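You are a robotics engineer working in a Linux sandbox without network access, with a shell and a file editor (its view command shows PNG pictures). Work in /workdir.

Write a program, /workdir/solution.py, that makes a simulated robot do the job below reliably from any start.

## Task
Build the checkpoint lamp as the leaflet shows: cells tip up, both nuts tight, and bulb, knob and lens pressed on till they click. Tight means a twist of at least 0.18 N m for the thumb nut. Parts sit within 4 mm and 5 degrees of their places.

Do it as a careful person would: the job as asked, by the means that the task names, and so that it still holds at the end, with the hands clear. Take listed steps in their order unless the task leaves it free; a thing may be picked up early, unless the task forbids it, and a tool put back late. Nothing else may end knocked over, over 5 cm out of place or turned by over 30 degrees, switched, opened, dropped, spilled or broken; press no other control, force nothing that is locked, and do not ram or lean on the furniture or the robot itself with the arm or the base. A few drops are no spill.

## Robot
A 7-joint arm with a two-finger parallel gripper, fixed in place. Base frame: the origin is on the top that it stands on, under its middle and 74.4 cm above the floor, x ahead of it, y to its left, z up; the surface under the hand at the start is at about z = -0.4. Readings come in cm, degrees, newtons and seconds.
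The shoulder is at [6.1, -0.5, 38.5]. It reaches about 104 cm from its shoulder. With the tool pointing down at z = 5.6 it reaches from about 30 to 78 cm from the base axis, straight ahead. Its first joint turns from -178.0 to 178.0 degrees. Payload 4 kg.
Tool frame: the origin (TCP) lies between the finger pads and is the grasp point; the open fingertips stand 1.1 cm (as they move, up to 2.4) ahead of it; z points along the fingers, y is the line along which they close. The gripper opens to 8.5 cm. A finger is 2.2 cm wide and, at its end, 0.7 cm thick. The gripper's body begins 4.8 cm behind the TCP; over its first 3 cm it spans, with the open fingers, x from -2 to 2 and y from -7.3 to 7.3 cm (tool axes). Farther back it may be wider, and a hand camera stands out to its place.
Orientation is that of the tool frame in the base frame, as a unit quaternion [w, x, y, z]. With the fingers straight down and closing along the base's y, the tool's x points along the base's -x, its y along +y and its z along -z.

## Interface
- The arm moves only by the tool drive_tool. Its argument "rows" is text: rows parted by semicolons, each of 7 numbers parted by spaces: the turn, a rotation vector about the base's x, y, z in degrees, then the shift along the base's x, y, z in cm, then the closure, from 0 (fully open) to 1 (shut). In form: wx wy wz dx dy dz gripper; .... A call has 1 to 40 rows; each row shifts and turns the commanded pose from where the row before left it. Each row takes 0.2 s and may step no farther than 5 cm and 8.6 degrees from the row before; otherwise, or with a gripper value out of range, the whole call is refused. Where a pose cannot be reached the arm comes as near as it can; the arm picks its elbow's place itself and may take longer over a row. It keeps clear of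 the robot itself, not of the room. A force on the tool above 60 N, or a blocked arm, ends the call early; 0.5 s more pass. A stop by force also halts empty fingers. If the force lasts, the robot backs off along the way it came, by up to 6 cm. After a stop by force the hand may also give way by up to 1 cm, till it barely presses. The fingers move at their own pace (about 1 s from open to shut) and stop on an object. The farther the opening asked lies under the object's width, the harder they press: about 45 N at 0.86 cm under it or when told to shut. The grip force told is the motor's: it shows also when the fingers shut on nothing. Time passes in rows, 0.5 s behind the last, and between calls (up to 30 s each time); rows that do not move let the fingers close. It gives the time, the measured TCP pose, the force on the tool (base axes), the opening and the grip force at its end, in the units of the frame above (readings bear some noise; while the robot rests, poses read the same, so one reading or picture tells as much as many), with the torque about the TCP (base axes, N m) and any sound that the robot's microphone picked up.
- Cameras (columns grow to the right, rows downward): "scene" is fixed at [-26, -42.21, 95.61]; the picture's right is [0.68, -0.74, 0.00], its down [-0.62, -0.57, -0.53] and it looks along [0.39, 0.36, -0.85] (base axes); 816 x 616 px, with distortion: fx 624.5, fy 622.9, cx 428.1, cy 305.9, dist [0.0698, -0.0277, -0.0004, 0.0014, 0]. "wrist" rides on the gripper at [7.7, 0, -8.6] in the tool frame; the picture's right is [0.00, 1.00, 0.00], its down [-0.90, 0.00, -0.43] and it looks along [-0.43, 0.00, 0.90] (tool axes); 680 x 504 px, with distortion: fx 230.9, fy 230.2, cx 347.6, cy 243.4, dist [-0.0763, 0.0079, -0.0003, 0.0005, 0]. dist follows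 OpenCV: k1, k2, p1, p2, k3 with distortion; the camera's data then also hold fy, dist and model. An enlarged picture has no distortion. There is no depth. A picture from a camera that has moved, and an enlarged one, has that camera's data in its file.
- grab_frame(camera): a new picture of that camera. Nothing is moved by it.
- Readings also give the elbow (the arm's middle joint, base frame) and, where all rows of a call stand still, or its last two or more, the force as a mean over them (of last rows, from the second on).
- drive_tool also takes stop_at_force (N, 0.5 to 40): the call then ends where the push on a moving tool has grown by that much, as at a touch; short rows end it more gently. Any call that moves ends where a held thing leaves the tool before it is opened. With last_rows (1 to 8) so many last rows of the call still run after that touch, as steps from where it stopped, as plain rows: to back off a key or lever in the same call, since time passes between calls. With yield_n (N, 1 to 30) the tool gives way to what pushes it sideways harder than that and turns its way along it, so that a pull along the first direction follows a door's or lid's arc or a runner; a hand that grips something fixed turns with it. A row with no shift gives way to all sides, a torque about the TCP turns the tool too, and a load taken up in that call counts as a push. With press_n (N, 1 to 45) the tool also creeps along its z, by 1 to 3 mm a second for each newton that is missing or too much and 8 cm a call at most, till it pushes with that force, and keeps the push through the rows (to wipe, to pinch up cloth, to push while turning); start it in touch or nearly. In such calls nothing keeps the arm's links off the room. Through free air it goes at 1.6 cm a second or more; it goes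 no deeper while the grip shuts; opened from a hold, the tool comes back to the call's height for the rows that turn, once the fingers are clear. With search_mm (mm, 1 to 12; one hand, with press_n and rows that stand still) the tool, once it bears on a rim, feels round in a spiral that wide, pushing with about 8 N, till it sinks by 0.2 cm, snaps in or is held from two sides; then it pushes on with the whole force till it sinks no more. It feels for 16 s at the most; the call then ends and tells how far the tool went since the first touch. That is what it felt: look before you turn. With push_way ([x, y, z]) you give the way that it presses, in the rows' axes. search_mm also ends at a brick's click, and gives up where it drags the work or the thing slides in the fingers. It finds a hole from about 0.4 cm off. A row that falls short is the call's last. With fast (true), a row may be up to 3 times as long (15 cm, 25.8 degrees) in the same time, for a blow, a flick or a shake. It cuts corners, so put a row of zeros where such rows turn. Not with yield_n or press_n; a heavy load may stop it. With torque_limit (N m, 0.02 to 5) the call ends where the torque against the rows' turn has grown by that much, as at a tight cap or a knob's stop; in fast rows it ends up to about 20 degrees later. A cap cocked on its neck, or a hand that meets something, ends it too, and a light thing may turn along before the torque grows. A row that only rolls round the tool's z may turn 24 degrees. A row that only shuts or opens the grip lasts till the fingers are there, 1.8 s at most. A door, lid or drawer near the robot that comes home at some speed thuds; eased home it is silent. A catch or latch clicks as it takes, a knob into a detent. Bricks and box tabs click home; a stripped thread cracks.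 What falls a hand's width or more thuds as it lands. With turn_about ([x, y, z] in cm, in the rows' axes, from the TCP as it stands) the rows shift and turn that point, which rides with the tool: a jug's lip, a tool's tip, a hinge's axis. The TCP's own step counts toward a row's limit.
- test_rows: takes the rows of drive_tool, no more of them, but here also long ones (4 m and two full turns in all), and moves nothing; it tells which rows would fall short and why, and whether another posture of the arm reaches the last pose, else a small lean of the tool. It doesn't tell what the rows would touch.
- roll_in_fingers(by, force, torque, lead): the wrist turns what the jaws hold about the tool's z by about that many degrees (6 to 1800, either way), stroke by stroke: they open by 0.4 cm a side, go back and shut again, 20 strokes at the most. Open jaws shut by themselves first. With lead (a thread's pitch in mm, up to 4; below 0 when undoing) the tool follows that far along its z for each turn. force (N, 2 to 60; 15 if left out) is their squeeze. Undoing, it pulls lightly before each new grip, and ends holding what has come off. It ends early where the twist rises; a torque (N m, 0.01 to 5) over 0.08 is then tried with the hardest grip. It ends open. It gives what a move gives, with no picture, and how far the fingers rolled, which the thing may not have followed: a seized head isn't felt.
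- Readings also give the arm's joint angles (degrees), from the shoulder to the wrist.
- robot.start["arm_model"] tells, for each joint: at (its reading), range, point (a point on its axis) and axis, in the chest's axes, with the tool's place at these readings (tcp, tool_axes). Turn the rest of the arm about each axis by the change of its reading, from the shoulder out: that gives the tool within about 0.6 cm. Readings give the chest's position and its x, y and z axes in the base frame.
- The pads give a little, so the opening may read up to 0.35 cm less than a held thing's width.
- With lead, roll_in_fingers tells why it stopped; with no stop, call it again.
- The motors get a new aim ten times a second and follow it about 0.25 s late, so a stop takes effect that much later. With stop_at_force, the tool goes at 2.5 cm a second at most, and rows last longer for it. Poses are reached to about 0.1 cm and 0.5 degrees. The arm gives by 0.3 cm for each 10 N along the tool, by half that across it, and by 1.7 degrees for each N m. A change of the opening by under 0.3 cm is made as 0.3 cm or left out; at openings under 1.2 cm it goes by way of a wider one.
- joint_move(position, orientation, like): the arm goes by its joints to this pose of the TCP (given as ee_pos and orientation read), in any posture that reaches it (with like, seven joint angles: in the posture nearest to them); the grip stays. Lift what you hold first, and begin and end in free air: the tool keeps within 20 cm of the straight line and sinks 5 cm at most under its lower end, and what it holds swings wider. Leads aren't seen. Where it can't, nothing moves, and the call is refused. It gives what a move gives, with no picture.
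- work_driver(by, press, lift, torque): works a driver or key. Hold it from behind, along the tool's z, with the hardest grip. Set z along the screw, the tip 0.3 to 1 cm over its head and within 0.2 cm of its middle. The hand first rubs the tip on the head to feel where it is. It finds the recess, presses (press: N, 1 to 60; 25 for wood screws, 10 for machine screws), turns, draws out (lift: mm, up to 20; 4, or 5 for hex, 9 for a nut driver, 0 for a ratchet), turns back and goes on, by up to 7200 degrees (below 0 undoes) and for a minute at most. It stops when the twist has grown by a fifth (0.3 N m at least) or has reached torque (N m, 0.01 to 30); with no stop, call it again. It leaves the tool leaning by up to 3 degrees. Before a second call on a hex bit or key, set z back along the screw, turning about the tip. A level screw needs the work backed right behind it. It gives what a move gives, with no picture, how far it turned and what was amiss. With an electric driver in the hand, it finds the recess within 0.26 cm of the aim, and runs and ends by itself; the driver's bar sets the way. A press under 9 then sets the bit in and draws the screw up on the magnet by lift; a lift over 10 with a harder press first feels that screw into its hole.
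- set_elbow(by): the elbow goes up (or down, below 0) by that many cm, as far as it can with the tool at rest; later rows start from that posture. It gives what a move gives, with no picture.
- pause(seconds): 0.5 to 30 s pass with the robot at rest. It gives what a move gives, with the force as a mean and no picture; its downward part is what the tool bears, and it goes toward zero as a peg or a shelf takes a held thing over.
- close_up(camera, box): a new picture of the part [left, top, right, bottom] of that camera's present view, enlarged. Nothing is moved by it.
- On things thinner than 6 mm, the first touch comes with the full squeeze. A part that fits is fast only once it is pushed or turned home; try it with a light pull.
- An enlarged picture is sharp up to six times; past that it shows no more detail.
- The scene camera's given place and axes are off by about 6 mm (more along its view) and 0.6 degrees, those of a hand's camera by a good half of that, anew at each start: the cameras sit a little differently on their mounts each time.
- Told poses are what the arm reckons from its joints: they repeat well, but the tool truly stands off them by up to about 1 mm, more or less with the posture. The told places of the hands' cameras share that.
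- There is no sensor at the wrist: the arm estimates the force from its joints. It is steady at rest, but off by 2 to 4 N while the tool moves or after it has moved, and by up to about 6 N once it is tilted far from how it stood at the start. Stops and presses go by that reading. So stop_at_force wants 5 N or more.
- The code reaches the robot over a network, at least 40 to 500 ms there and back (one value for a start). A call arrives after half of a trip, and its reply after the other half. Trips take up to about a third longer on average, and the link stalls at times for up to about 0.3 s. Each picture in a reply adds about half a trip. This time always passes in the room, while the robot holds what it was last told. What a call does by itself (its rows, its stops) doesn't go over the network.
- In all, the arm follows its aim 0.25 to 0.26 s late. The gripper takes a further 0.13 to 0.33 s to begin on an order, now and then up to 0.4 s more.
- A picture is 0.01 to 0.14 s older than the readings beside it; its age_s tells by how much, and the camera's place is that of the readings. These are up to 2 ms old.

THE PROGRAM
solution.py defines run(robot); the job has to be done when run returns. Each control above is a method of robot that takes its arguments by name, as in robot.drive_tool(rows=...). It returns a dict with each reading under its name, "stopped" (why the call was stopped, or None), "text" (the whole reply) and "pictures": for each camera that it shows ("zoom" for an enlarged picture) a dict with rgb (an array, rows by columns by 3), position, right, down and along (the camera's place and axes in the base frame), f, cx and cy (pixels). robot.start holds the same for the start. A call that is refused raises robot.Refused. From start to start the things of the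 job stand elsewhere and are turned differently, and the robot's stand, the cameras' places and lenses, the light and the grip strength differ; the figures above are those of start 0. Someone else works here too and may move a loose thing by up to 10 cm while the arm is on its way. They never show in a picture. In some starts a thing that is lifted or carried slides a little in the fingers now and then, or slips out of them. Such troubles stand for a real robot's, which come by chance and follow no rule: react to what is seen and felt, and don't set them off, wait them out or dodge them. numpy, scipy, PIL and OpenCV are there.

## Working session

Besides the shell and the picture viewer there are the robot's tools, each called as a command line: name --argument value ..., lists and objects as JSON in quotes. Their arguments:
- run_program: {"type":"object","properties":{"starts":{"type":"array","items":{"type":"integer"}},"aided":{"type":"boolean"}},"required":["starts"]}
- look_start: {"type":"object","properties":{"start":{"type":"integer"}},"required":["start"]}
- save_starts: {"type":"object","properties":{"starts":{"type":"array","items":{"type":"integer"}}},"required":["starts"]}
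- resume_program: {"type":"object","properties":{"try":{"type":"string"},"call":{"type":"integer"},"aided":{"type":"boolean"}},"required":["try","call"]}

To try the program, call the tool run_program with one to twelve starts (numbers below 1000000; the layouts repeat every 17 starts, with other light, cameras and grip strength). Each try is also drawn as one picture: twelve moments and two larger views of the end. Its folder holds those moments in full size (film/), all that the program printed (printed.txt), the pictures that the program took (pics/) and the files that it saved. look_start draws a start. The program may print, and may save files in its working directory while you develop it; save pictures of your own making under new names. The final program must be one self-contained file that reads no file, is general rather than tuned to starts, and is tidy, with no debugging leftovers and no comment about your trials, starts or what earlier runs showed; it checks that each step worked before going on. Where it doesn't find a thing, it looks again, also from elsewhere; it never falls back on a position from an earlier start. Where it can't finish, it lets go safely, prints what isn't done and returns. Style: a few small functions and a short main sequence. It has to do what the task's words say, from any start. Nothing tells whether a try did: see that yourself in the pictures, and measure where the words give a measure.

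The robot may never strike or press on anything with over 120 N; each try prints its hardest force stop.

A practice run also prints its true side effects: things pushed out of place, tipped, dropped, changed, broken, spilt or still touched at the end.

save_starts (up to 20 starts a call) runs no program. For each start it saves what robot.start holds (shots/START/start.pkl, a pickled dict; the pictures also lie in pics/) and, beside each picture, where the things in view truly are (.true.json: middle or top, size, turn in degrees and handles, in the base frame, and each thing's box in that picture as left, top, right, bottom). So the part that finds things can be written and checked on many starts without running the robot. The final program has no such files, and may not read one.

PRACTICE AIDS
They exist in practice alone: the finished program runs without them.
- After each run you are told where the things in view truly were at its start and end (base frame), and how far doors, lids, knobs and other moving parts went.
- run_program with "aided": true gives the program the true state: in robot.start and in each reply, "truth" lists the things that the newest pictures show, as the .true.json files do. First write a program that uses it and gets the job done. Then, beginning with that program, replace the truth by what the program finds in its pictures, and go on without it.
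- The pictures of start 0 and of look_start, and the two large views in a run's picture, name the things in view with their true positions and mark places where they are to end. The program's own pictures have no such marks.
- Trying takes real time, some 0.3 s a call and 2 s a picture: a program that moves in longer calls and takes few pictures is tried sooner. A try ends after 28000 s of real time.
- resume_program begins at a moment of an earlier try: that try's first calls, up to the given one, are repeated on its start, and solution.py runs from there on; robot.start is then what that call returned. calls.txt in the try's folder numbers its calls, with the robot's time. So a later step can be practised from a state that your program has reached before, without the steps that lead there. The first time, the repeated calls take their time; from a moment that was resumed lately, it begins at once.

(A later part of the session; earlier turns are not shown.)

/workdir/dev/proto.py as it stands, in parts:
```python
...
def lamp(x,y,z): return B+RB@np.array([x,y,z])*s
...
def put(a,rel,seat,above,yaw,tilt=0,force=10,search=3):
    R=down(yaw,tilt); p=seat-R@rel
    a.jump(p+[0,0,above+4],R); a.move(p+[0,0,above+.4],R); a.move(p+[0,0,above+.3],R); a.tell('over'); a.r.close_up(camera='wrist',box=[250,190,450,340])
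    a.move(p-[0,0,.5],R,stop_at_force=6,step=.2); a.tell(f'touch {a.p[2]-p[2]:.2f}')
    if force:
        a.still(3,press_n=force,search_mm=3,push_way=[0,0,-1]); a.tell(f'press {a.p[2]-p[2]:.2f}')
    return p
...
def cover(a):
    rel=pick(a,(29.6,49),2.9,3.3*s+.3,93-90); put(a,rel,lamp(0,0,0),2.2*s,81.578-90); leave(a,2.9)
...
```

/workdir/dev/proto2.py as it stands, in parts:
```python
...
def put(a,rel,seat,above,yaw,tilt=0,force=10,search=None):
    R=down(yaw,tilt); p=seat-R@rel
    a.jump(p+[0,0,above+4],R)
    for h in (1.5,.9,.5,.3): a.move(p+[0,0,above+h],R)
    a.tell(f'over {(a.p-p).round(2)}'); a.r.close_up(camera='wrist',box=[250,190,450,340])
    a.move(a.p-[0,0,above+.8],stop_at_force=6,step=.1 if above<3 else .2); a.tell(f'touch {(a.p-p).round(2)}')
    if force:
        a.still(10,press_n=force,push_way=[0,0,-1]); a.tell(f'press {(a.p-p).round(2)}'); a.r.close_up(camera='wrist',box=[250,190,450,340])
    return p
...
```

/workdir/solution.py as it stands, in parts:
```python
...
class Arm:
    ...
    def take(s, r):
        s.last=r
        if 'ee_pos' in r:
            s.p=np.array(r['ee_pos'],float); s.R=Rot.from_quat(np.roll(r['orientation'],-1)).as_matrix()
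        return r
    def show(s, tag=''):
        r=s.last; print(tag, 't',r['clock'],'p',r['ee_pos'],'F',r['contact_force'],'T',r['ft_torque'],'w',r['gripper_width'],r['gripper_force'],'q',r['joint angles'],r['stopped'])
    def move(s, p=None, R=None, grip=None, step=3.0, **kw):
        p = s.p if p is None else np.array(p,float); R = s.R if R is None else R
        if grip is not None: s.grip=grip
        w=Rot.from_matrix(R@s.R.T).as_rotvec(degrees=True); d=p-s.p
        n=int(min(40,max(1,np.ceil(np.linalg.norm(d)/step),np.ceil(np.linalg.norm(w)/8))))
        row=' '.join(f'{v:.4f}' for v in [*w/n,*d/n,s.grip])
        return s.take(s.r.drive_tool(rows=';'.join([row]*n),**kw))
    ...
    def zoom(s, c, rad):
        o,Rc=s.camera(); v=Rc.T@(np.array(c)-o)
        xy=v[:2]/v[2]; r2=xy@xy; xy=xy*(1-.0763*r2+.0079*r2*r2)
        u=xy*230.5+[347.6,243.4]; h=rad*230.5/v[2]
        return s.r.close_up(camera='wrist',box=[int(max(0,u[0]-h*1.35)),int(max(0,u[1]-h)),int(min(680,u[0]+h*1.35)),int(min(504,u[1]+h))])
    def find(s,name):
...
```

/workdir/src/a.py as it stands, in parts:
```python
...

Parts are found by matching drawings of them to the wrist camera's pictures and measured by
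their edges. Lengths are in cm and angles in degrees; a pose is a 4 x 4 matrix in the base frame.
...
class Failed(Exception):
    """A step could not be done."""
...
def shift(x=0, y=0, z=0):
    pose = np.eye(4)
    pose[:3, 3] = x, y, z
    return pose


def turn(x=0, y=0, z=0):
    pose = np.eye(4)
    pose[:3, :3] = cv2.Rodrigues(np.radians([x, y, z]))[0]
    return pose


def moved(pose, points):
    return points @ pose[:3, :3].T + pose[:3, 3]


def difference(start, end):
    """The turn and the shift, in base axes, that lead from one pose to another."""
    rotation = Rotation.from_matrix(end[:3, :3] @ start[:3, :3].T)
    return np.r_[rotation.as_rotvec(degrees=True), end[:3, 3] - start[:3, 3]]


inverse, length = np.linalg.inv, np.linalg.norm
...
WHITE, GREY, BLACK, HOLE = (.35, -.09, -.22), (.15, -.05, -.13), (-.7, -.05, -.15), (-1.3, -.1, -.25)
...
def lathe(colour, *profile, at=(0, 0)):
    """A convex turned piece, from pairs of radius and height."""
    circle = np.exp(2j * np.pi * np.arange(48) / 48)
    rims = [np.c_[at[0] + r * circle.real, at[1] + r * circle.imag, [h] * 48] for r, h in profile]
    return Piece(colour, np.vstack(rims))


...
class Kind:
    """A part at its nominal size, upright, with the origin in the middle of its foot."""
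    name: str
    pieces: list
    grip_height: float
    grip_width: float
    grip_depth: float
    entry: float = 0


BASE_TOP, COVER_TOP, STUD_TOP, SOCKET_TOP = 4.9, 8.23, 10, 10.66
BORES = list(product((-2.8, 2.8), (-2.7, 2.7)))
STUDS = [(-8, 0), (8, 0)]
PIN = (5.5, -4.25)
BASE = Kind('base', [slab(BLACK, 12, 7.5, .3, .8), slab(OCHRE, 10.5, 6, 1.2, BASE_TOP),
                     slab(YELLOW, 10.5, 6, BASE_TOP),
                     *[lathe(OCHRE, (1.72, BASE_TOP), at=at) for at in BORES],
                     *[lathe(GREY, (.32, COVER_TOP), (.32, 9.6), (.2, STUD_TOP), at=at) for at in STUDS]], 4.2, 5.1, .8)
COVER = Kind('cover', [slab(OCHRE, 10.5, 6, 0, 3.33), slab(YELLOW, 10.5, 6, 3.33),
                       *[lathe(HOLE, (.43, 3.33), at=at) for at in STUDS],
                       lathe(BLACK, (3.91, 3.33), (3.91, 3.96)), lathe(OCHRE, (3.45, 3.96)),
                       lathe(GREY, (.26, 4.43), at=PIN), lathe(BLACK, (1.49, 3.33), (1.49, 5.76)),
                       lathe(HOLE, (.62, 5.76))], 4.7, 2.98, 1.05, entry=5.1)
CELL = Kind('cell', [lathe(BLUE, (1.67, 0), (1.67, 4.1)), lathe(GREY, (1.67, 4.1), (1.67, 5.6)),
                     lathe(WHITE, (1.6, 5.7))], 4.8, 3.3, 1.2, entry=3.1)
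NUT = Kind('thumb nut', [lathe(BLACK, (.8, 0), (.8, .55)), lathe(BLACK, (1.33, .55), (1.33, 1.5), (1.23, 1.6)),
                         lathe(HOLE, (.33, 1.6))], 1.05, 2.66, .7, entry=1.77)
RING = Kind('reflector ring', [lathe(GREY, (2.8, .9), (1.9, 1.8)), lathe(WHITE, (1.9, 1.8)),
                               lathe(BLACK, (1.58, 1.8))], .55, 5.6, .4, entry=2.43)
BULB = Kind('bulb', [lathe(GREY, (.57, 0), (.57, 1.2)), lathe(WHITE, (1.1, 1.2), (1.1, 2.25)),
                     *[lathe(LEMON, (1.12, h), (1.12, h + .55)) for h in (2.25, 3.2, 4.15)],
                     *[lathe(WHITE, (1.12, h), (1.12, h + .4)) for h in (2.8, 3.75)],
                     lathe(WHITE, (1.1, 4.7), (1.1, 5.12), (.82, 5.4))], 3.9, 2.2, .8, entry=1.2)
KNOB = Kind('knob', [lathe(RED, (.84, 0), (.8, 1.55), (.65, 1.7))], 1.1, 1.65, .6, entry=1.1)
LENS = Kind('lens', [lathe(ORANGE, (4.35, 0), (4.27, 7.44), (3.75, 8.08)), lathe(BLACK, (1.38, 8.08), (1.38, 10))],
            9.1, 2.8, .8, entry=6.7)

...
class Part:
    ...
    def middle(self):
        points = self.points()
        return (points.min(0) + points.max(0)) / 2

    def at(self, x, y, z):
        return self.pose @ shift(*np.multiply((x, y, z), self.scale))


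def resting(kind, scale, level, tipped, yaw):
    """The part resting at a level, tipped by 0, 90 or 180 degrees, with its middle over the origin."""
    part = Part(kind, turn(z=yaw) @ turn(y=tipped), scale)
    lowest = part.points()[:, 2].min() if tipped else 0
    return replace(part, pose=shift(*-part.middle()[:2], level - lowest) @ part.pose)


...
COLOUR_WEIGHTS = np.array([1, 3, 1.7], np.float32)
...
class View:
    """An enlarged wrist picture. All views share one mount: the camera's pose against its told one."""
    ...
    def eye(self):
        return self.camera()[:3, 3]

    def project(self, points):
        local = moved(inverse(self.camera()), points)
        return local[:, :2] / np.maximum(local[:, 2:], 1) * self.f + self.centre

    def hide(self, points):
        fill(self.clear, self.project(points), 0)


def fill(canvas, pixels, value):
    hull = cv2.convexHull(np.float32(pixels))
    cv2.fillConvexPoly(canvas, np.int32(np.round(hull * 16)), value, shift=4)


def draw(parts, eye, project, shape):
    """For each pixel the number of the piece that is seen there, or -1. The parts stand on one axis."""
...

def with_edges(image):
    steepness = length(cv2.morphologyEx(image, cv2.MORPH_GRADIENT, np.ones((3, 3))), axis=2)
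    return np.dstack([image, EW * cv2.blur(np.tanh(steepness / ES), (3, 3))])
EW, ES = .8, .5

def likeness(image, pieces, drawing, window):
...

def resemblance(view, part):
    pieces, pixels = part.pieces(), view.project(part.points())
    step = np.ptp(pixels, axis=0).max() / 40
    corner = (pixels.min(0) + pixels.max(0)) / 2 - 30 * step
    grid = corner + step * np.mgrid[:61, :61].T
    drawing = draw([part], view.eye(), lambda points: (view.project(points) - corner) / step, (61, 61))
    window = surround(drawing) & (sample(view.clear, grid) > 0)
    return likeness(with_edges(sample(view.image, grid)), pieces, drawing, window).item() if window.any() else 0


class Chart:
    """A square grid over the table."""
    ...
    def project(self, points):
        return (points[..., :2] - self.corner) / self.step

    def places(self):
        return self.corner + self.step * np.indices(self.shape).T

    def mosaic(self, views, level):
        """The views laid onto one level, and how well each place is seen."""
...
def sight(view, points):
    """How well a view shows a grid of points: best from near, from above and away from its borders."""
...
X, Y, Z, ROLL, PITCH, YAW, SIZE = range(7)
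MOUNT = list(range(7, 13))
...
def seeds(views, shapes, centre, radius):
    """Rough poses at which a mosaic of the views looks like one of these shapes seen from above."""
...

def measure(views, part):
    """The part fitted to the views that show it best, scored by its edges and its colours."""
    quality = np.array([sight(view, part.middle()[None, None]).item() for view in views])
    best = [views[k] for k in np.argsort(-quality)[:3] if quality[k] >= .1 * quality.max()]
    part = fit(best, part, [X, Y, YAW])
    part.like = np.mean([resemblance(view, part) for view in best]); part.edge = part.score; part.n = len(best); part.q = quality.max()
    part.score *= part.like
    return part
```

```bash
cd /workdir && python3 - <<'E'
s=open('src/a.py').read()
def rep(a,b):
    global s
    assert a in s,a
    s=s.replace(a,b)
rep('''EW * cv2.blur(np.tanh(steepness / ES), (3, 3))])
EW, ES = .8, .5
''','''.8 * cv2.blur(np.tanh(2 * steepness(image)), (3, 3))])

''')
rep('''def with_edges(image):
    steepness = length(cv2.morphologyEx(image, cv2.MORPH_GRADIENT, np.ones((3, 3))), axis=2)
''','''def steepness(image):
    return length(cv2.morphologyEx(image, cv2.MORPH_GRADIENT, np.ones((3, 3))), axis=2)


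def with_edges(image):
''')
rep('''    return points @ pose[:3, :3].T + pose[:3, 3]''','''    return points @ np.swapaxes(pose[..., :3, :3], -1, -2) + pose[..., None, :3, 3]''')
rep("    entry: float = 0\n","    entry: float = 0\n    drop: float = 0\n    spins: tuple = tuple(range(0, 360, 10))\n")
rep("4.2, 5.1, .8)","4.2, 6.3, .8, spins=(46, 134, 226, 314))")
rep(".55, 5.6, .4, entry=2.43)",".55, 5.6, .4, entry=2.43, drop=.7)")
rep("entry=6.7","entry=.63")
s=s[:s.index('def measure(')]+'''def measure(views, part, others=()):
    """The part fitted to the views that show it best, scored by its edges and its colours."""
    quality = np.array([sight(view, part.middle()[None, None]).item() for view in views])
    best = [views[k] for k in np.argsort(-quality)[:3] if quality[k] >= .1 * quality.max()]
    part = fit(best, part, [X, Y, YAW], others)
    return replace(part, score=part.score * np.mean([resemblance(view, part, others) for view in best]))


def end_for_end(part):
    return replace(part, pose=shift(*part.middle()) @ turn(z=180) @ shift(*-part.middle()) @ part.pose)


def best_of(parts):
    return max(parts, key=lambda part: part.score, default=None)
'''
rep('''def resemblance(view, part):
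    pieces, pixels = part.pieces(), view.project(part.points())''','''def resemblance(view, part, others=()):
    pieces = [piece for thing in (part, *others) for piece in thing.pieces()]
    pixels = view.project(part.points())''')
rep("draw([part], view.eye(), lambda","draw([part, *others], view.eye(), lambda")
open('src/a.py','w').write(s)
E
cat > src/b.py <<'E'


# ---------------------------------------------------------------- the arm

SHOULDER = np.array([6, 0, 38.5])
UPPER_ARM, FOREARM, HAND = 42.1, 31.4, 31
NEAREST, FARTHEST = 24.6, 71.5
FULL_OPENING, FINGER_ROOM = 8.53, .8
DOWN = turn(x=180)
CAMERA = shift(7.65, 0, -8.65) @ turn(y=-25.5) @ turn(z=90)
STAND = [((-13, 12.5), (-13, 22), (0, 10.3)), ((-12, 0), (10, 22), (0, 100))]


def fingertip(opening):
    return np.sqrt(32.5 - (opening / 2 - .6) ** 2) - 3.3


def hand_boxes(opening):
    """Boxes round the fingers, the gripper's body, the camera and the wrist, in the tool frame."""
    pad, tip = opening / 2, fingertip(opening)
    half = [((-1.1, 1.1), (pad, pad + .75), (tip - 1.8, tip)), ((-1.4, 1.4), (pad, pad + 1.6), (tip - 4, tip - 1.6)),
            ((-2, 2), (pad, pad + 3.4), (-6, tip - 4)), ((-2, 2), (0, 6.3 + opening / 8), (-9, -4.8)),
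            ((-3.8, 3.8), (0, 4.3), (-12, -7.3)), ((4, 10), (0, 1.5), (-12, -7.8)),
            ((-6, 8), (0, 5), (-18, -12)), ((-4.5, 4.5), (0, 5.5), (-37, -18))]
    return [(x, (side * y[0], side * y[1]), z) for x, y, z in half for side in (1, -1)]


def corners(box):
    return np.array(list(product(*box)))


def hand_points(opening):
    return np.vstack([corners([np.linspace(*span, 3) for span in box]) for box in hand_boxes(opening)])


def wrist(poses):
    return poses[..., :3, 3] - HAND * poses[..., :3, 2] - SHOULDER


def posture(poses):
    """The joint angles for each pose, with the elbow up and the forearm little twisted."""
    x, y, z = wrist(poses).T
    reach = np.clip(length([x, y, z], axis=0), NEAREST - 5, FARTHEST)
    heading = np.arctan2(y, x)
    bend = np.arccos((reach ** 2 - UPPER_ARM ** 2 - FOREARM ** 2) / (2 * UPPER_ARM * FOREARM))
    lean = np.arctan2(np.hypot(x, y), z) - np.arcsin(FOREARM * np.sin(bend) / reach)
    forearm = Rotation.from_euler('ZY', np.c_[heading, lean + bend])
    hand = np.moveaxis(forearm.inv().as_matrix() @ poses[:, :3, :3], 0, -1)
    twist = np.arctan(hand[1, 2] / (hand[0, 2] + 1e-9))
    flex = np.arctan2(hand[0, 2] * np.cos(twist) + hand[1, 2] * np.sin(twist), hand[2, 2])
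    roll = np.arctan2(hand[0, 1] - hand[1, 0], -hand[0, 0] - hand[1, 1]) - twist
    return np.degrees([heading, lean, 0 * x, bend, -twist, flex, -roll]).T


def strain(poses):
    """How awkward each pose is for the arm; 100 or more if it, or the way up from it, is out of reach."""
    reach = length(wrist(poses)[:, None] + np.outer((0, 3, 6, 9, 12, 16), (0, 0, 1)), axis=2)
    joints = np.abs(posture(poses))
    barred = (reach.min(1) < NEAREST) | (reach.max(1) > FARTHEST) | (joints[:, 5] > 110) | (joints[:, 6] > 160)
    return 100 * barred + (joints[:, 6] / 130) ** 4 + (joints[:, 4] / 120) ** 2 + 8 * (1 + poses[:, 2, 2])


def within_reach(pose):
    """The pose, shifted level as little as the arm needs."""
    x, y, z = wrist(pose)
    limits = np.sqrt(np.maximum(np.square((NEAREST, FARTHEST)) - z ** 2, 100))
    factor = np.clip(np.hypot(x, y), *limits) / np.hypot(x, y) - 1
    return shift(factor * x, factor * y) @ pose


def bearing(point):
    x, y = point[:2] - SHOULDER[:2]
    return np.degrees(np.arctan2(y, x)), np.hypot(x, y)


def from_polar(heading, radius, height, lean_x=0, lean_y=0, roll=0):
    place = shift(*SHOULDER[:2]) @ turn(z=heading) @ shift(radius, 0, height)
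    return place @ turn(lean_x, lean_y) @ turn(z=roll) @ DOWN


def to_polar(pose):
    heading, radius = bearing(pose[:3, 3])
    own = turn(z=-heading) @ pose @ DOWN
    roll = np.degrees(np.arctan2(own[1, 0] - own[0, 1], own[0, 0] + own[1, 1]))
    return np.r_[heading, radius, pose[2, 3], difference(turn(z=roll), own)[:2], roll]


def sweep(start, end):
    """Poses from start to end, straight where far from the robot and round it where near."""
    first, last = to_polar(start), to_polar(end)
    change = np.abs(last - first)
    count = int(max((change[0] + length(change[3:5]) + change[5]) / 7,
                    length(difference(start, end)[3:]) / 2.5)) + 1
    poses = []
    for share in np.arange(1, count) / count:
        polar = first + share * (last - first)
        chord = bearing((start + share * (end - start))[:3, 3])[1]
        polar[1] = max(chord, (1 - share) * min(first[1], 32) + share * min(last[1], 32))
        poses.append(within_reach(from_polar(*polar)))
    return poses + [end]


def at_height(pose, height):
    return shift(z=height - pose[2, 3]) @ pose


class Arm:
    """The robot with its latest readings and the part that it holds, in the tool frame."""

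    def __init__(self, robot):
        self.robot, self.closure, self.held = robot, 0, None
        self.read(robot.start)

    def read(self, reply):
        rotation = Rotation.from_quat(np.roll(reply['orientation'], -1))
        self.pose = shift(*reply['ee_pos']) @ turn(*rotation.as_rotvec(degrees=True))
        self.reply, self.opening = reply, reply['gripper_width']
        if self.held and self.opening < .5 * self.held.kind.grip_width:
            self.held = None
            raise Failed('it slipped out of the fingers')
        return reply.get('stopped')

    def drive(self, steps, **options):
        """Runs rows of turn and shift; tells why they were stopped, if they were."""
        rows = [' '.join(f'{value:.4f}' for value in (*step, self.closure)) for step in steps]
        for first in range(0, len(rows), 40):
            stopped = self.read(self.robot.drive_tool(rows=';'.join(rows[first:first + 40]), **options))
            if stopped:
                return stopped

    def go(self, *poses, pace=3, **options):
        steps = []
        for start, end in zip((self.pose, *poses), poses):
            step = difference(start, end)
            count = int(max(length(step[:3]) / 8.5, length(step[3:]) / pace)) + 1
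            steps += [step / count] * count
        return self.drive(steps, **options)

    def open_to(self, opening):
        self.closure = np.clip(1 - opening / FULL_OPENING, 0, 1)
        self.drive(np.zeros((1, 6)))

    def let_go(self):
        self.held = None
        self.open_to(self.opening + FINGER_ROOM)

    def press(self, force, **options):
        """Pushes down; tells whether something clicked."""
        self.drive(np.zeros((10, 6)), press_n=force, push_way=[0, 0, -1], **options)
        return self.clicked()

    def clicked(self):
        return any(sound in self.reply['text'].partition('heard:')[2] for sound in ('snap', 'click'))

    def load(self):
        return replace(self.held, pose=self.pose @ self.held.pose)

    def points(self):
        return np.vstack([hand_points(self.opening)] + ([self.held.points()] if self.held else []))


# ---------------------------------------------------------------- the bench

CLUTTER_HEIGHT, LOOK_HEIGHT, KIT_RADIUS = 10.5, 30, 60


def disc(radius):
    return cv2.getStructuringElement(cv2.MORPH_ELLIPSE, (2 * round(radius) + 1,) * 2)


class Table(Chart):
    """The table's level, where it has been seen, and where it is bare."""

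    def __init__(self):
        super().__init__((20, 0), 100, .25)
        self.level, self.least_warmth = -.5, None
        self.seen, self.bare = np.full(self.shape, .02), np.zeros(self.shape, bool)

    def hidden(self, view, parts):
        """Where the parts hide the table from a view."""
        mask = np.zeros(self.shape, np.uint8)
        for piece in (piece for part in parts for piece in part.pieces()):
            rays = piece.points - view.eye()
            fill(mask, self.project(view.eye() + rays * (self.level - view.eye()[2]) / rays[:, 2:]), 1)
        return cv2.dilate(mask, disc(3)) > 0

    def update(self, view, lamp):
        image, seen = self.mosaic([view], self.level)
        warmth = cv2.GaussianBlur((image / COLOUR_WEIGHTS)[..., 1:].sum(2), (0, 0), 2)
        plain = steepness(cv2.GaussianBlur(image, (0, 0), .7)) < .3
        if self.least_warmth is None:
            self.least_warmth = np.percentile(warmth[plain & (seen > .05)], (2, 70)) @ (.7, .3)
        newer = (cv2.erode(seen, disc(3)) > .4 * self.seen) & ~self.hidden(view, lamp)
        self.bare[newer] = (plain & (warmth > self.least_warmth))[newer]
        self.seen[newer] = np.maximum(seen, self.seen)[newer]

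    def depth(self, mask):
        return cv2.distanceTransform(np.uint8(mask), cv2.DIST_L2, 3) * self.step

    def top(self):
        """The table top without the walls, the leaflet and whatever else is not enclosed by it."""
        labels, _ = ndimage.label(self.depth(self.bare) > 1.2)
        sizes = np.bincount(labels.ravel()) * self.step ** 2
        roomy = (labels > 0) & (sizes[labels] > 150)
        return self.depth(ndimage.binary_fill_holes(self.depth(~roomy) < 5)) > 3.6

    def lookup(self, layer, points):
        columns, rows = np.clip(np.round(self.project(points)), 0, self.shape[0] - 1).astype(int).T
        return layer[rows, columns].T


class Relief:
    """How high things surely and possibly stand over the table, leaving out the part that is handled."""

    def __init__(self, table, lamp):
        self.table = table
        solid = np.full(table.shape, table.level, np.float32)
        clouds = [piece.points for part in lamp for piece in part.pieces()] + [corners(box) for box in STAND]
        for points in sorted(clouds, key=lambda points: points[:, 2].max()):
            fill(solid, table.project(points), points[:, 2].max())
        for part in lamp[:1]:
            footprint = np.zeros(table.shape, np.uint8)
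            fill(footprint, table.project(part.points()), 1)
            table.bare |= cv2.dilate(footprint, disc(3)) > 0
        clutter, beyond = table.depth(~table.bare), table.depth(~table.top() & (solid <= table.level + .1))
        self.sure = np.maximum(solid, table.level + np.minimum(4 * clutter - 1, 2) + np.minimum(1.5 * beyond, 30))
        self.likely = np.maximum(self.sure, table.level + CLUTTER_HEIGHT * (clutter > .3))
        possible = np.maximum(self.likely, table.level + np.minimum(8 * beyond, 60))
        self.layers = [(cv2.dilate(heights, disc(margin / table.step)), weight) for heights, margin, weight in (
            (self.sure, 0, 10), (self.sure, .5, 2), (self.sure, 1.5, .4), (possible, .25, 2), (possible, 2, .4))]

    def overlap(self, heights, poses, points):
        placed = moved(poses, points)
        return (self.table.lookup(heights, placed) - placed[..., 2]).max(-1)

    def cost(self, poses, points):
        """How unfit each tool pose is, for the arm's reach and for the room round these points."""
        return strain(poses) + sum(weight * np.log1p(np.maximum(self.overlap(heights, poses, points), 0))
                                   for heights, weight in self.layers)

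    def safe_height(self, poses, points):
        poses = np.array(poses)
        needed = poses[:, 2, 3] + self.overlap(cv2.dilate(self.likely, disc(8)), poses, points)
        return min(needed.max() + 2, 45)


class Bench:
    """All that is known: the arm, the camera's mount, the table, the wide views and the lamp so far."""

    def __init__(self, robot):
        self.arm, self.mount, self.table = Arm(robot), np.eye(4), Table()
        self.views, self.lamp, self.scale = [], [], .97

    def relief(self):
        return Relief(self.table, self.lamp)

    def deck(self):
        """The part that the next one is put on."""
        return [part for part in self.lamp if part.kind in (BASE, COVER)][-1]

    def picture(self, box):
        reply = self.arm.robot.close_up(camera='wrist', box=[int(value) for value in box])
        view = View(reply['pictures']['zoom'], self.mount)
        for finger in hand_boxes(self.arm.opening)[:10]:
            view.hide(moved(self.arm.pose, corners(finger)))
        view.clear = cv2.erode(view.clear, disc(view.f / 100))
        return view

    def close_view(self, part, margin=1.5):
        lens = self.arm.robot.start['pictures']['wrist']
        local = moved(inverse(self.arm.pose @ CAMERA), part.points())
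        rays = local[:, :2] / np.maximum(local[:, 2:], 3)
        pixels = rays / (1 - lens['dist'][0] * (rays ** 2).sum(1))[:, None] * lens['f'] + (lens['cx'], lens['cy'])
        size = np.array(lens['rgb'].shape[1::-1])
        share = np.clip(((np.ptp(pixels, axis=0) + 2 * margin * lens['f'] / local[:, 2].mean()) / size).max(), .2, 1)
        corner = np.clip((pixels.min(0) + pixels.max(0) - share * size) / 2, 0, (1 - share) * size)
        view = self.picture([*corner, *corner + share * size])
        if self.arm.held and self.arm.held.kind is not part.kind:
            view.hide(self.arm.load().points())
        return view

    def wide_views(self):
        views = [self.picture(box) for box in ((0, 0, 420, 311), (260, 0, 680, 311))]
        for view in views:
            if self.arm.held:
                view.hide(self.arm.load().points())
            self.table.update(view, self.lamp)
        self.views = [view for view in self.views if length(view.eye() - views[0].eye()) > 12] + views
        return views

    def travel(self, goal):
        """Up, across over everything, and down to the goal; the last way down feels for obstacles."""
        arm = self.arm
        safe = self.relief().safe_height([arm.pose, *sweep(arm.pose, goal)], arm.points())
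        start, end = (at_height(pose, max(safe, pose[2, 3])) for pose in (arm.pose, goal))
        start, end = within_reach(start), within_reach(end)
        stopped = arm.go(start, start, *sweep(start, end))
        if not stopped and safe > goal[2, 3]:
            stopped = arm.go(goal, pace=1, stop_at_force=10)
        miss = difference(arm.pose, goal)
        if stopped or length(miss[:3]) > 3 or length(miss[3:]) > .7:
            raise Failed(f'the arm did not get there ({stopped or "out of reach"})')

    def look_over(self, point):
        heading, radius = bearing(point)
        lean = np.clip((radius - 30) / 2, 0, 20)
        self.travel(within_reach(from_polar(heading, np.clip(radius - 8, 22, 68), LOOK_HEIGHT, 0, -lean)))
        return self.wide_views()

    def look_at(self, part, tool, distance=22):
        """A close view of the part, with the tool turned as it will be for the work."""
        pose = viewpoint(part, tool, distance, self.arm.held)
        self.travel(within_reach(at_height(pose, max(pose[2, 3], self.relief().safe_height([pose], self.arm.points())))))
        return self.close_view(part)


def viewpoint(part, tool, distance, held=None):
    """The tool's pose from which the camera sees the part most steeply past the fingers and their load."""
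    limit = 25 if not held else -6 if held.kind in (COVER, LENS) else 5
    slant = np.clip(np.degrees(np.arcsin(tool[2, 0])) + 8, -8, limit)
    place = part.middle() - tool[:3, :3] @ (CAMERA[:3, 3] + distance * turn(y=-slant)[:3, 2])
    return shift(*place - tool[:3, 3]) @ tool


# ---------------------------------------------------------------- looking for parts

GOOD_SCORE = .25


def find(views, kind, scale, level, centre, radius, allowed, tips=(0,)):
    """The best match for a part that rests at this level in one of these ways, or None."""
    found = []
    for tipped in tips:
        oblong = tipped == 90 or kind in (BASE, COVER)
        yaws = range(0, 180, 10 if kind in (BASE, COVER) else 15) if oblong else [0]
        shapes = [resting(kind, scale, level, tipped, yaw + half) for yaw in yaws for half in (0, 180)[:1 + (tipped == 90)]]
        for seed in [seed for seed in seeds(views, shapes, centre, radius) if allowed(seed)][:6]:
            found += [measure(views, way) for way in (seed, end_for_end(seed))[:1 + oblong]]
    return best_of(found)


def find_loose(bench, views, kind, centre, radius):
    top = bench.table.depth(~bench.table.top())

    def allowed(part):
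        spot = part.middle()
        on_lamp = any((np.abs(moved(inverse(base.pose), spot)[0, :2]) < (11, 6.5)).all() for base in bench.lamp[:1])
        return (length((spot - centre)[:2]) < radius and not on_lamp
                and bench.table.lookup(top, part.points()).min() < 2)

    tips = (0,) if kind is COVER else (90,) if kind is BULB else (0,)
    return find(views, kind, bench.scale, bench.table.level, centre, radius, allowed, tips)


def unseen_spot(bench, centre, visited):
    """The nearest place of the table that no kept view shows well, or None."""
    grid = np.dstack([Chart(centre, KIT_RADIUS, 4).places(), np.zeros((KIT_RADIUS // 2 + 1,) * 2)])
    seen = np.max([sight(view, grid) for view in bench.views], axis=0)
    inside = bench.table.lookup(bench.table.depth(bench.table.top()), grid) > 9
    spots = [spot for spot in grid[inside & (seen < .35)] if length((spot - centre)[:2]) < KIT_RADIUS - 10
             and abs(bearing(spot)[0]) < 115 and all(length((spot - old)[:2]) > 10 for old in visited)]
    return min(spots, key=lambda spot: length(spot - bench.arm.pose[:3, 3]), default=None)


def locate(bench, kind):
    """Looks from above at the likeliest places for a loose part, then at places not seen yet."""
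    centre, visited = bench.lamp[0].middle(), []
    for _ in range(14):
        guess = find_loose(bench, bench.views, kind, centre, KIT_RADIUS)
        fresh = guess and guess.score > .6 * GOOD_SCORE and all(length(guess.middle() - old) > 3 for old in visited)
        spot = guess.middle() if fresh else unseen_spot(bench, centre, visited)
        if spot is None:
            break
        visited.append(spot)
        for view in bench.views if fresh else ():
            view.hide(guess.points())
        views = bench.look_over(spot)
        part = find_loose(bench, views, kind, spot, 4)
        if not (part and part.score > GOOD_SCORE):
            continue
        for view in views:
            bench.table.bare |= bench.table.hidden(view, [part])
        for view in bench.views:
            view.hide(part.points())
        return part
    raise Failed('it is nowhere to be seen')


def survey(bench):
    """Rises over everything, looks round and finds the base."""
    arm = bench.arm
    heading = bearing(arm.pose[:3, 3])[0]
    arm.go(at_height(arm.pose, 45))
    arm.go(shift(*from_polar(heading, 34, 45)[:3, 3] - arm.pose[:3, 3]) @ arm.pose)
    poses = [from_polar(np.copysign(25, heading) * side, 28, 45) for side in (1, 0, -1)]
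    unwind(arm, poses[0])
    for pose in poses:
        arm.go(*sweep(arm.pose, pose))
        bench.wide_views()
    shapes = [resting(BASE, bench.scale, bench.table.level, 0, yaw) for yaw in range(0, 180, 10)]
    found = []
    for seed in seeds(bench.views, shapes, (35, 0), 55)[:4]:
        view = max(bench.views, key=lambda view: sight(view, seed.middle()[None, None]).item())
        found.append(fit([view], seed, [X, Y, Z, YAW], reaches=(1, .6, .4, .2, .1)))
    if not found:
        raise Failed('the base is nowhere to be seen')
    bench.lamp = [best_of(found)]


def unwind(arm, pose):
    """Goes to a pose in the arm's plain posture."""
    orientation = np.roll(Rotation.from_matrix(pose[:3, :3]).as_quat(), 1)
    arm.read(arm.robot.joint_move(position=pose[:3, 3].tolist(), orientation=orientation.tolist(),
                                  like=posture(pose[None])[0].tolist()))


def calibrate(bench):
    """Views the base from all sides; that gives the camera's mount, the kit's size and the table's level."""
    base = bench.lamp[0]
    views = bench.look_over(base.middle())
    for view in views:
        bench.table.bare |= bench.table.hidden(view, [base])
    relief, rolls = bench.relief(), np.arange(-150, 151, 10)
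    for wish, tilt, distance in ((-90, 0, 20), (-90, 30, 26), (-90, -30, 24), (0, 0, 21), (90, -30, 24),
                                 (90, 30, 26), (90, 0, 20), (140, 0, 30)):
        tools = [from_polar(bearing(base.middle())[0], 0, 0, roll=roll) @ turn(y=tilt) for roll in rolls]
        poses = np.array([within_reach(viewpoint(base, tool, distance)) for tool in tools])
        costs = relief.cost(poses, hand_points(FULL_OPENING)) + np.abs(rolls - wish) / 20
        if costs.min() < 20:
            views.append(bench.look_at(base, poses[costs.argmin()], distance))
    base = fit(views, base, [X, Y, Z, YAW, SIZE, *MOUNT], reaches=(1, .6, .4, .25, .15, .1, .1))
    if base.score < .5:
        raise Failed('the base could not be measured')
    bench.lamp, bench.scale, bench.table.level = [base], base.scale, base.pose[2, 3]


def sight_lamp(bench, tool):
    """Measures where the lamp stands now; looks for it from above if it has been moved."""
    for _ in range(3):
        deck = bench.deck()
        others = [part for part in bench.lamp if part is not deck]
        found = measure([bench.look_at(deck, tool, 26)], deck, others)
        settled = found.score > GOOD_SCORE
        if not settled:
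            found = find(bench.look_over(deck.middle()), deck.kind, bench.scale, deck.pose[2, 3], deck.middle(), 15,
                         lambda part: True)
            if not found or found.score < .5 * GOOD_SCORE:
                continue
            found = found if found.pose[:3, 0] @ deck.pose[:3, 0] > 0 else end_for_end(found)
        bench.lamp = [replace(part, pose=found.pose @ inverse(deck.pose) @ part.pose) for part in bench.lamp]
        if settled:
            return
    raise Failed('the lamp could not be measured')


# ---------------------------------------------------------------- picking and placing

def grips(part):
    """Tool poses that pinch the part on its axis; one array for each angle between tool and part."""
    centre, half = part.at(0, 0, part.kind.grip_height), part.kind.grip_width * part.scale / 2
    room = centre[2, 3] - min(part.points()[:, 2].min(), part.pose[2, 3]) - .17
    for tilt in range(-180, 180, 5):
        poses = []
        for spin in part.kind.spins:
            pose = centre @ turn(z=spin) @ DOWN @ turn(y=tilt)
            lean, cant, steep = pose[2, 0], abs(pose[2, 1]), -pose[2, 2]
            if steep > .45 and cant < .2:
                spare = room - abs(lean) * (1.1 - .55 * abs(lean)) - cant * (half + 1.1)
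                depth = min(part.kind.grip_depth * part.scale, spare / steep)
                poses.append(pose @ shift(.55 * lean, 0, depth - fingertip(2 * half)))
        if poses:
            yield np.array(poses)


def open_hand(part):
    return hand_points(part.kind.grip_width * part.scale + FINGER_ROOM)


Plan = namedtuple('Plan', 'cost pick put')


def plans(relief, part, goals, extra=0):
    """For each way to hold the part: the best tool poses to pick it and to put it at one of the goals."""
    for picks in grips(part):
        costs = relief.cost(picks, open_hand(part))
        for k in np.argsort(costs)[:None if len(goals) < 10 else 1]:
            puts = goals @ inverse(part.pose) @ picks[k]
            more = relief.cost(puts, open_hand(part)) + extra
            yield Plan(costs[k] + more.min(), picks[k], puts[more.argmin()])


def cheapest(options):
    return min(options, key=lambda plan: plan.cost)


def seats(bench, kind, spot):
    """The poses in which a part may be let go at a spot of the lamp."""
    seat = shift(z=kind.drop) @ bench.deck().at(*spot)
    if kind is COVER:
        ways = [seat, seat @ turn(z=180)]
        return np.array([min(ways, key=lambda way: bearing((way @ shift(y=PIN[1]))[:3, 3])[1])])
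    return np.array([seat @ turn(z=spin) for spin in kind.spins])


def detour(bench, relief, part):
    """A plan that sets the part down in the open, turned so that it can be gripped as needed."""
    spots = np.array([from_polar(heading, radius, 0)[:3, 3] for heading in range(-100, 101, 5) for radius in range(30, 60, 3)])
    room = bench.table.lookup(bench.table.depth(relief.likely < bench.table.level + .5), spots)
    merit = np.minimum(room, 9) - length(spots - part.middle(), axis=1) / 15
    centred = shift(*-part.middle()[:2]) @ part.pose
    goals = np.array([shift(*spot) @ turn(z=yaw) @ centred for spot in spots[np.argsort(-merit)[:4]] for yaw in range(0, 360, 10)])
    lying = abs(part.pose[2, 2]) < .5
    regrip = shift(z=part.kind.grip_height) @ turn(z=180) @ DOWN @ turn(y=-45) @ shift(z=-2)
    return cheapest(plans(relief, part, goals, relief.cost(goals @ regrip, open_hand(part)) if lying else 0))


def pick(bench, part, tool):
    """Measures the part once more, grips it and checks the grip."""
    arm, width = bench.arm, part.kind.grip_width * part.scale
    found = measure([bench.look_at(part, tool, 30 if part.kind is COVER else 22)], part)
    if found.score < GOOD_SCORE:
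        raise Failed('it is no longer where it was seen')
    round_ = abs(part.pose[2, 2]) > .5 and part.kind is not COVER
    found = replace(found, pose=shift(*found.middle() - part.middle()) @ part.pose) if round_ else found
    tool = found.pose @ inverse(part.pose) @ tool
    arm.open_to(width + FINGER_ROOM)
    above = found.points()[:, 2].max() - moved(tool, open_hand(part))[:, 2].min()
    bench.travel(shift(z=above + 1) @ tool)
    descend(arm, tool, (above + .3, .3, 0))
    if arm.pose[2, 3] - tool[2, 3] > .35:
        raise Failed('the fingers met something beside it')
    arm.open_to(0)
    if abs(arm.opening - width) > .3:
        raise Failed('the fingers did not close on it')
    own = inverse(arm.pose) @ found.pose
    sideways = (own @ shift(z=part.kind.grip_height * part.scale))[1, 3]
    arm.held = replace(found, pose=shift(y=-sideways) @ own)
    return arm.pose


def descend(arm, goal, heights, force=8):
    """Goes down over the goal by stages, aiming anew at each, till the last or till a touch."""
    for height in heights:
        if arm.go(shift(z=height) @ goal, pace=.2, stop_at_force=force):
            return


def set_down(bench, tool):
    bench.travel(shift(z=1.5) @ tool)
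    descend(bench.arm, tool, (-.15,), force=6)
    bench.arm.let_go()


def fetch(bench, kind, spot):
    """Takes a part so that it can be put on its spot; tells the plan for that."""
    for _ in range(3):
        bench.arm.open_to(FULL_OPENING)
        part = locate(bench, kind)
        relief = bench.relief()
        plan = cheapest(plans(relief, part, seats(bench, kind, spot)))
        if kind is NUT:
            plan = cheapest(p for p in plans(relief, part, seats(bench, kind, spot)) if p.pick[2, 2] < -.999)
        roundabout = detour(bench, relief, part)
        if plan.cost < roundabout.cost + 12:
            return plan._replace(pick=pick(bench, part, plan.pick))
        pick(bench, part, roundabout.pick)
        set_down(bench, roundabout.put)
        bench.look_over(roundabout.put[:3, 3])
    raise Failed('it could not be gripped as needed')


def in_hand(bench):
    """The held part as the camera sees it, in the tool frame."""
    arm = bench.arm
    view = bench.close_view(arm.load(), 1)
    view.told = inverse(arm.pose) @ view.told
    return fit([view], arm.held, [X, Z, PITCH] + [YAW] * (arm.held.kind is COVER), reaches=(.3, .2, .1, .05))


def insert(bench, spot, tool):
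    """Brings the held part onto its spot of the lamp, till it touches; tells where it is to end."""
    arm, kind = bench.arm, bench.arm.held.kind
    in_hand(bench)
    sight_lamp(bench, tool)
    in_hand(bench)
    goals = seats(bench, kind, spot)
    if kind is NUT:
        goals = shift(*stud_offset(bench, spot, tool)) @ goals
    goal = min(goals @ inverse(arm.held.pose), key=lambda pose: length(difference(pose, tool)[:3]))
    entry = kind.entry * bench.scale - kind.drop
    bench.travel(shift(z=entry + 2) @ goal)
    descend(arm, goal, (entry + 1.2, entry + .7, entry + .3, 0 if kind.drop else -.6), force=6)
    return goal


def stud_offset(bench, spot, tool):
    """How far the stud stands off the middle of its hole in the cover."""
    stud = Part(STUD, bench.deck().at(*spot), bench.scale)
    found = fit([bench.look_at(stud, tool, 18)], stud, [X, Y], reaches=(.25, .15, .1, .05))
    return (found.pose - stud.pose)[:3, 3]


def seat_loosely(bench, goal):
    arm, entry = bench.arm, bench.arm.held.kind.entry
    if arm.pose[2, 3] - goal[2, 3] > .5:
        arm.press(10, search_mm=3)
        arm.go(at_height(arm.pose, goal[2, 3]), pace=.2, stop_at_force=6)
    if arm.pose[2, 3] - goal[2, 3] > .4 * entry:
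        raise Failed('it does not go in')


def click_home(bench, goal):
    arm = bench.arm
    if arm.clicked():
        return
    if arm.pose[2, 3] - goal[2, 3] > .75 * arm.held.kind.entry and arm.press(10, search_mm=3):
        return
    if not any(arm.press(force) for force in (20, 32, 45)):
        raise Failed('it does not click')


def screw_tight(bench, goal):
    arm = bench.arm
    arm.held = None
    for _ in range(8):
        stopped = arm.read(arm.robot.roll_in_fingers(by=1800, force=15, torque=.3, lead=2.5))
        arm.closure = 1 - arm.opening / FULL_OPENING
        if stopped:
            break
        arm.go(shift(*(goal - arm.pose)[:2, 3], max(0, (goal - arm.pose)[2, 3])) @ arm.pose)
    if 'torque asked' not in (stopped or ''):
        raise Failed(f'it does not come tight ({stopped})')


def inspect(bench, part):
    """Looks whether a part sits on its seat, and takes it into the lamp."""
    view = bench.look_at(part, bench.arm.pose, 26 if part.kind is COVER else 22)
    found = fit([view], part, [X, Y, YAW], bench.lamp)
    bench.lamp.append(found if part.kind is COVER else part)


def install(bench, kind, spot, fasten):
    arm = bench.arm
    for _ in range(5):
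        plan = None
        try:
            plan = fetch(bench, kind, spot)
            goal = insert(bench, spot, plan.put)
            part = replace(arm.held, pose=shift(z=-kind.drop) @ goal @ arm.held.pose)
            fasten(bench, goal)
            arm.let_go()
            return inspect(bench, part)
        except Failed as failure:
            print(f'{kind.name}: {failure}')
            if arm.held and plan:
                set_down(bench, plan.pick)
            else:
                arm.let_go()
            bench.look_over(arm.pose[:3, 3])
    raise Failed(f'the {kind.name} could not be fitted')


def pull_into_reach(bench):
    """Slides the base a little if the hand could not stand upright over its studs."""
    arm, base = bench.arm, bench.lamp[0]
    studs = np.array([(*stud, 0) for stud in STUDS]) * base.scale
    moves = np.array([move for move in product(np.arange(-4, 4.1, .5), np.arange(-4, 4.1, .5), range(-20, 21, 4))
                      if length(move[:2]) < 4.1])
    goals = np.array([shift(x, y) @ base.pose @ turn(z=yaw) for x, y, yaw in moves])
    lack = np.maximum(NEAREST + .8 - length((moved(goals, studs) - SHOULDER)[..., :2], axis=2).min(1), 0)
    if lack[length(moves, axis=1).argmin()] < .6:
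        return
    relief = Relief(bench.table, [])
    rim = corners([np.linspace(-12.7, 12.7, 26), np.linspace(-8.2, 8.2, 17), [.5]]) * base.scale
    crowding = (bench.table.lookup(relief.sure, moved(goals, rim)) > bench.table.level + .5).sum(1)
    goal = goals[np.argmin(20 * lack + crowding + length(moves / (1, 1, 6), axis=1))]
    plan = cheapest(p for p in plans(relief, base, goal[None]) if p.pick[2, 2] < -.9)
    sight_lamp(bench, plan.pick)
    tool = bench.lamp[0].pose @ inverse(base.pose) @ plan.pick
    arm.open_to(BASE.grip_width * base.scale + FINGER_ROOM)
    bench.travel(shift(z=3) @ tool)
    descend(arm, tool, (2, 0))
    arm.open_to(0)
    arm.go(plan.put, pace=.3)
    arm.open_to(BASE.grip_width * base.scale + FINGER_ROOM)
    bench.lamp = [replace(base, pose=goal)]
    sight_lamp(bench, plan.put)


STUD = Kind('stud', [lathe(GREY, (.32, 0), (.32, 1.37), (.2, 1.77))], 0, 0, 0)
STEPS = [*[(CELL, (*bore, 1.8), seat_loosely) for bore in BORES],
         (COVER, (0, 0, BASE_TOP), seat_loosely),
         *[(NUT, (*stud, 3.33), screw_tight) for stud in STUDS],
         (RING, (0, 0, 3.33), seat_loosely),
         (BULB, (0, 0, 4.56), click_home),
         (KNOB, (*PIN, 3.33), click_home),
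         (LENS, (0, 0, 3.33), click_home)]


def run(robot):
    bench = Bench(robot)
    try:
        survey(bench)
        calibrate(bench)
        pull_into_reach(bench)
        for step in STEPS:
            install(bench, *step)
    except Failed as failure:
        print(f'Not finished: {failure}')
E
cat > src/hooks.py <<'E'


# ======== development hooks
import time as _t, pickle as _pk, traceback as _tb, os as _os
np.set_printoptions(precision=2, suppress=True, linewidth=200)
_LOG = open('log.txt', 'w'); _S = dict(n=0, t0=_t.time(), k=0, depth=0, clock=0)
def log(*a): print(f"[{_S['n']} {_S['clock']:.0f}s]", *a, file=_LOG, flush=True)
def _d(x):
    if isinstance(x, Part): return f"<{x.kind.name} {x.pose[:3,3]} z{x.pose[:3,2].round(3).tolist()} yaw{np.degrees(np.arctan2(x.pose[1,0],x.pose[0,0])):.1f} s{x.scale:.3f} sc{x.score:.2f}>"
    if isinstance(x, Plan): return f"<plan {x.cost:.1f} {to_polar(x.pick).round().tolist()} {to_polar(x.put).round().tolist()}>"
    if isinstance(x, Kind): return x.name
    if isinstance(x, np.ndarray) and x.shape == (4, 4): return f"{x[:3,3]}{to_polar(x)[3:].round(1).tolist()}"
    if isinstance(x, (np.ndarray, tuple, float, int, str, bool)): return str(x)[:90]
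    return ''
def _wrap(name):
    f = globals()[name]
    def g(*a, **k):
        try: r = f(*a, **k)
        except Failed as e: log(name, 'FAILED', e); raise
        log(name, *[_d(x) for x in a if isinstance(x, Kind)], '->', _d(r)); return r
    globals()[name] = g
for _n in 'find locate cheapest pick fetch in_hand stud_offset insert unseen_spot calibrate survey pull_into_reach install inspect sight_lamp'.split():
    if _n in globals(): _wrap(_n)
_vi = View.__init__
def _vinit(self, picture, mount): _vi(self, picture, mount); self.rgb = picture['rgb']; self.n = _S['n']
View.__init__ = _vinit
_fit = fit
def fit(views, part, free, *a, **k):
    r = _fit(views, part, free, *a, **k)
    if views[-1].f > 420 or len(free) > 3 or (len(views) == 1 and part.kind in (BASE, COVER) and views[0].n == _S['n']):
        log('  fit', _d(r), 'd', difference(part.pose, r.pose), ('mount %s' % difference(np.eye(4), views[0].mount)) if len(free) > 8 else '')
        v = views[-1]; im = np.ascontiguousarray(np.uint8(v.rgb)[..., ::-1]); im[v.clear == 0] //= 2
        for p in r.pieces(): cv2.polylines(im, [np.int32(cv2.convexHull(np.float32(v.project(p.points))) * 16)], True, (0, 255, 0), 1, cv2.LINE_AA, 4)
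        cv2.imwrite(f"fit{v.n:04d}_{part.kind.name.split()[-1]}.jpg", im)
    return r
class _Robot:
    def __init__(s, r): s.r = r; s.start = r.start; s.Refused = r.Refused
    def __getattr__(s, name):
        def call(**k):
            _S['n'] += 1; r = getattr(s.r, name)(**k); _S['clock'] = r.get('clock', _S['clock'])
            if 'ee_pos' in r and name != 'close_up':
                std = ('clock', 'ee_pos', 'orientation', 'contact_f', 'ft_t', 'gripper_', 'joint', 'elbow', 'chest', 'mean force', 'truth')
                log('   .', name[:5], k['rows'].count(';') + 1 if 'rows' in k else '', *[f'{a[:6]}={b}' for a, b in k.items() if a in ('stop_at_force', 'press_n', 'search_mm', 'by', 'torque')], r['ee_pos'], 'F', r['contact_force'], 'Tz', r['ft_torque'][2], 'w', r['gripper_width'], 'q', [round(q) for q in r['joint angles']], ' / '.join(l[:170] for l in r['text'].split('\n') if not l.startswith(std)).replace('the force on the tool changed by as much as was asked; the commanded pose now lies on the row\'s line, as far along as the tool got', 'TOUCH'))
            return r
        return call
_bi = Bench.__init__
def _binit(self, robot): _bi(self, robot); _S['bench'] = self
Bench.__init__ = _binit
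def _map(tag):
    b = _S['bench']; r = b.relief(); im = np.uint8(np.clip(np.dstack([r.layers[3][0] * 6, r.sure * 12, ~b.table.bare * 160]), 0, 255))
    cv2.imwrite(f'map{_S["n"]:04d}_{tag}.png', im.transpose(1, 0, 2)[::-1, ::-1][100:560])
_inst = install
def install(bench, kind, *a):
    _map(kind.name.split()[-1]); log('==== install', kind.name, 'real', round(_t.time() - _S['t0']), 'cpu', round(_t.process_time()))
    _pk.dump(dict(mount=bench.mount, scale=bench.scale, level=bench.table.level, warm=bench.table.least_warmth, bare=np.packbits(bench.table.bare), lamp=[(p.kind.name, p.pose) for p in bench.lamp]), open(f"state{_S['n']:04d}.pkl", 'wb'))
    return _inst(bench, kind, *a)
_run = run
def run(robot):
    try: _run(_Robot(robot))
    except Exception: log(_tb.format_exc()); print(_tb.format_exc()[-700:])
    log('end real', round(_t.time() - _S['t0']), 'cpu', round(_t.process_time()))
E
cat > build.sh <<'E'
#!/bin/sh
# solution.py = clean source + development hooks + optional extra line
cat src/a.py src/b.py src/hooks.py > solution.py; [ -n "$1" ] && echo "$1" >> solution.py; python3 -m py_compile solution.py
E
chmod +x build.sh; ./build.sh "STEPS=STEPS[:1]"
```

```text
(no output)
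```

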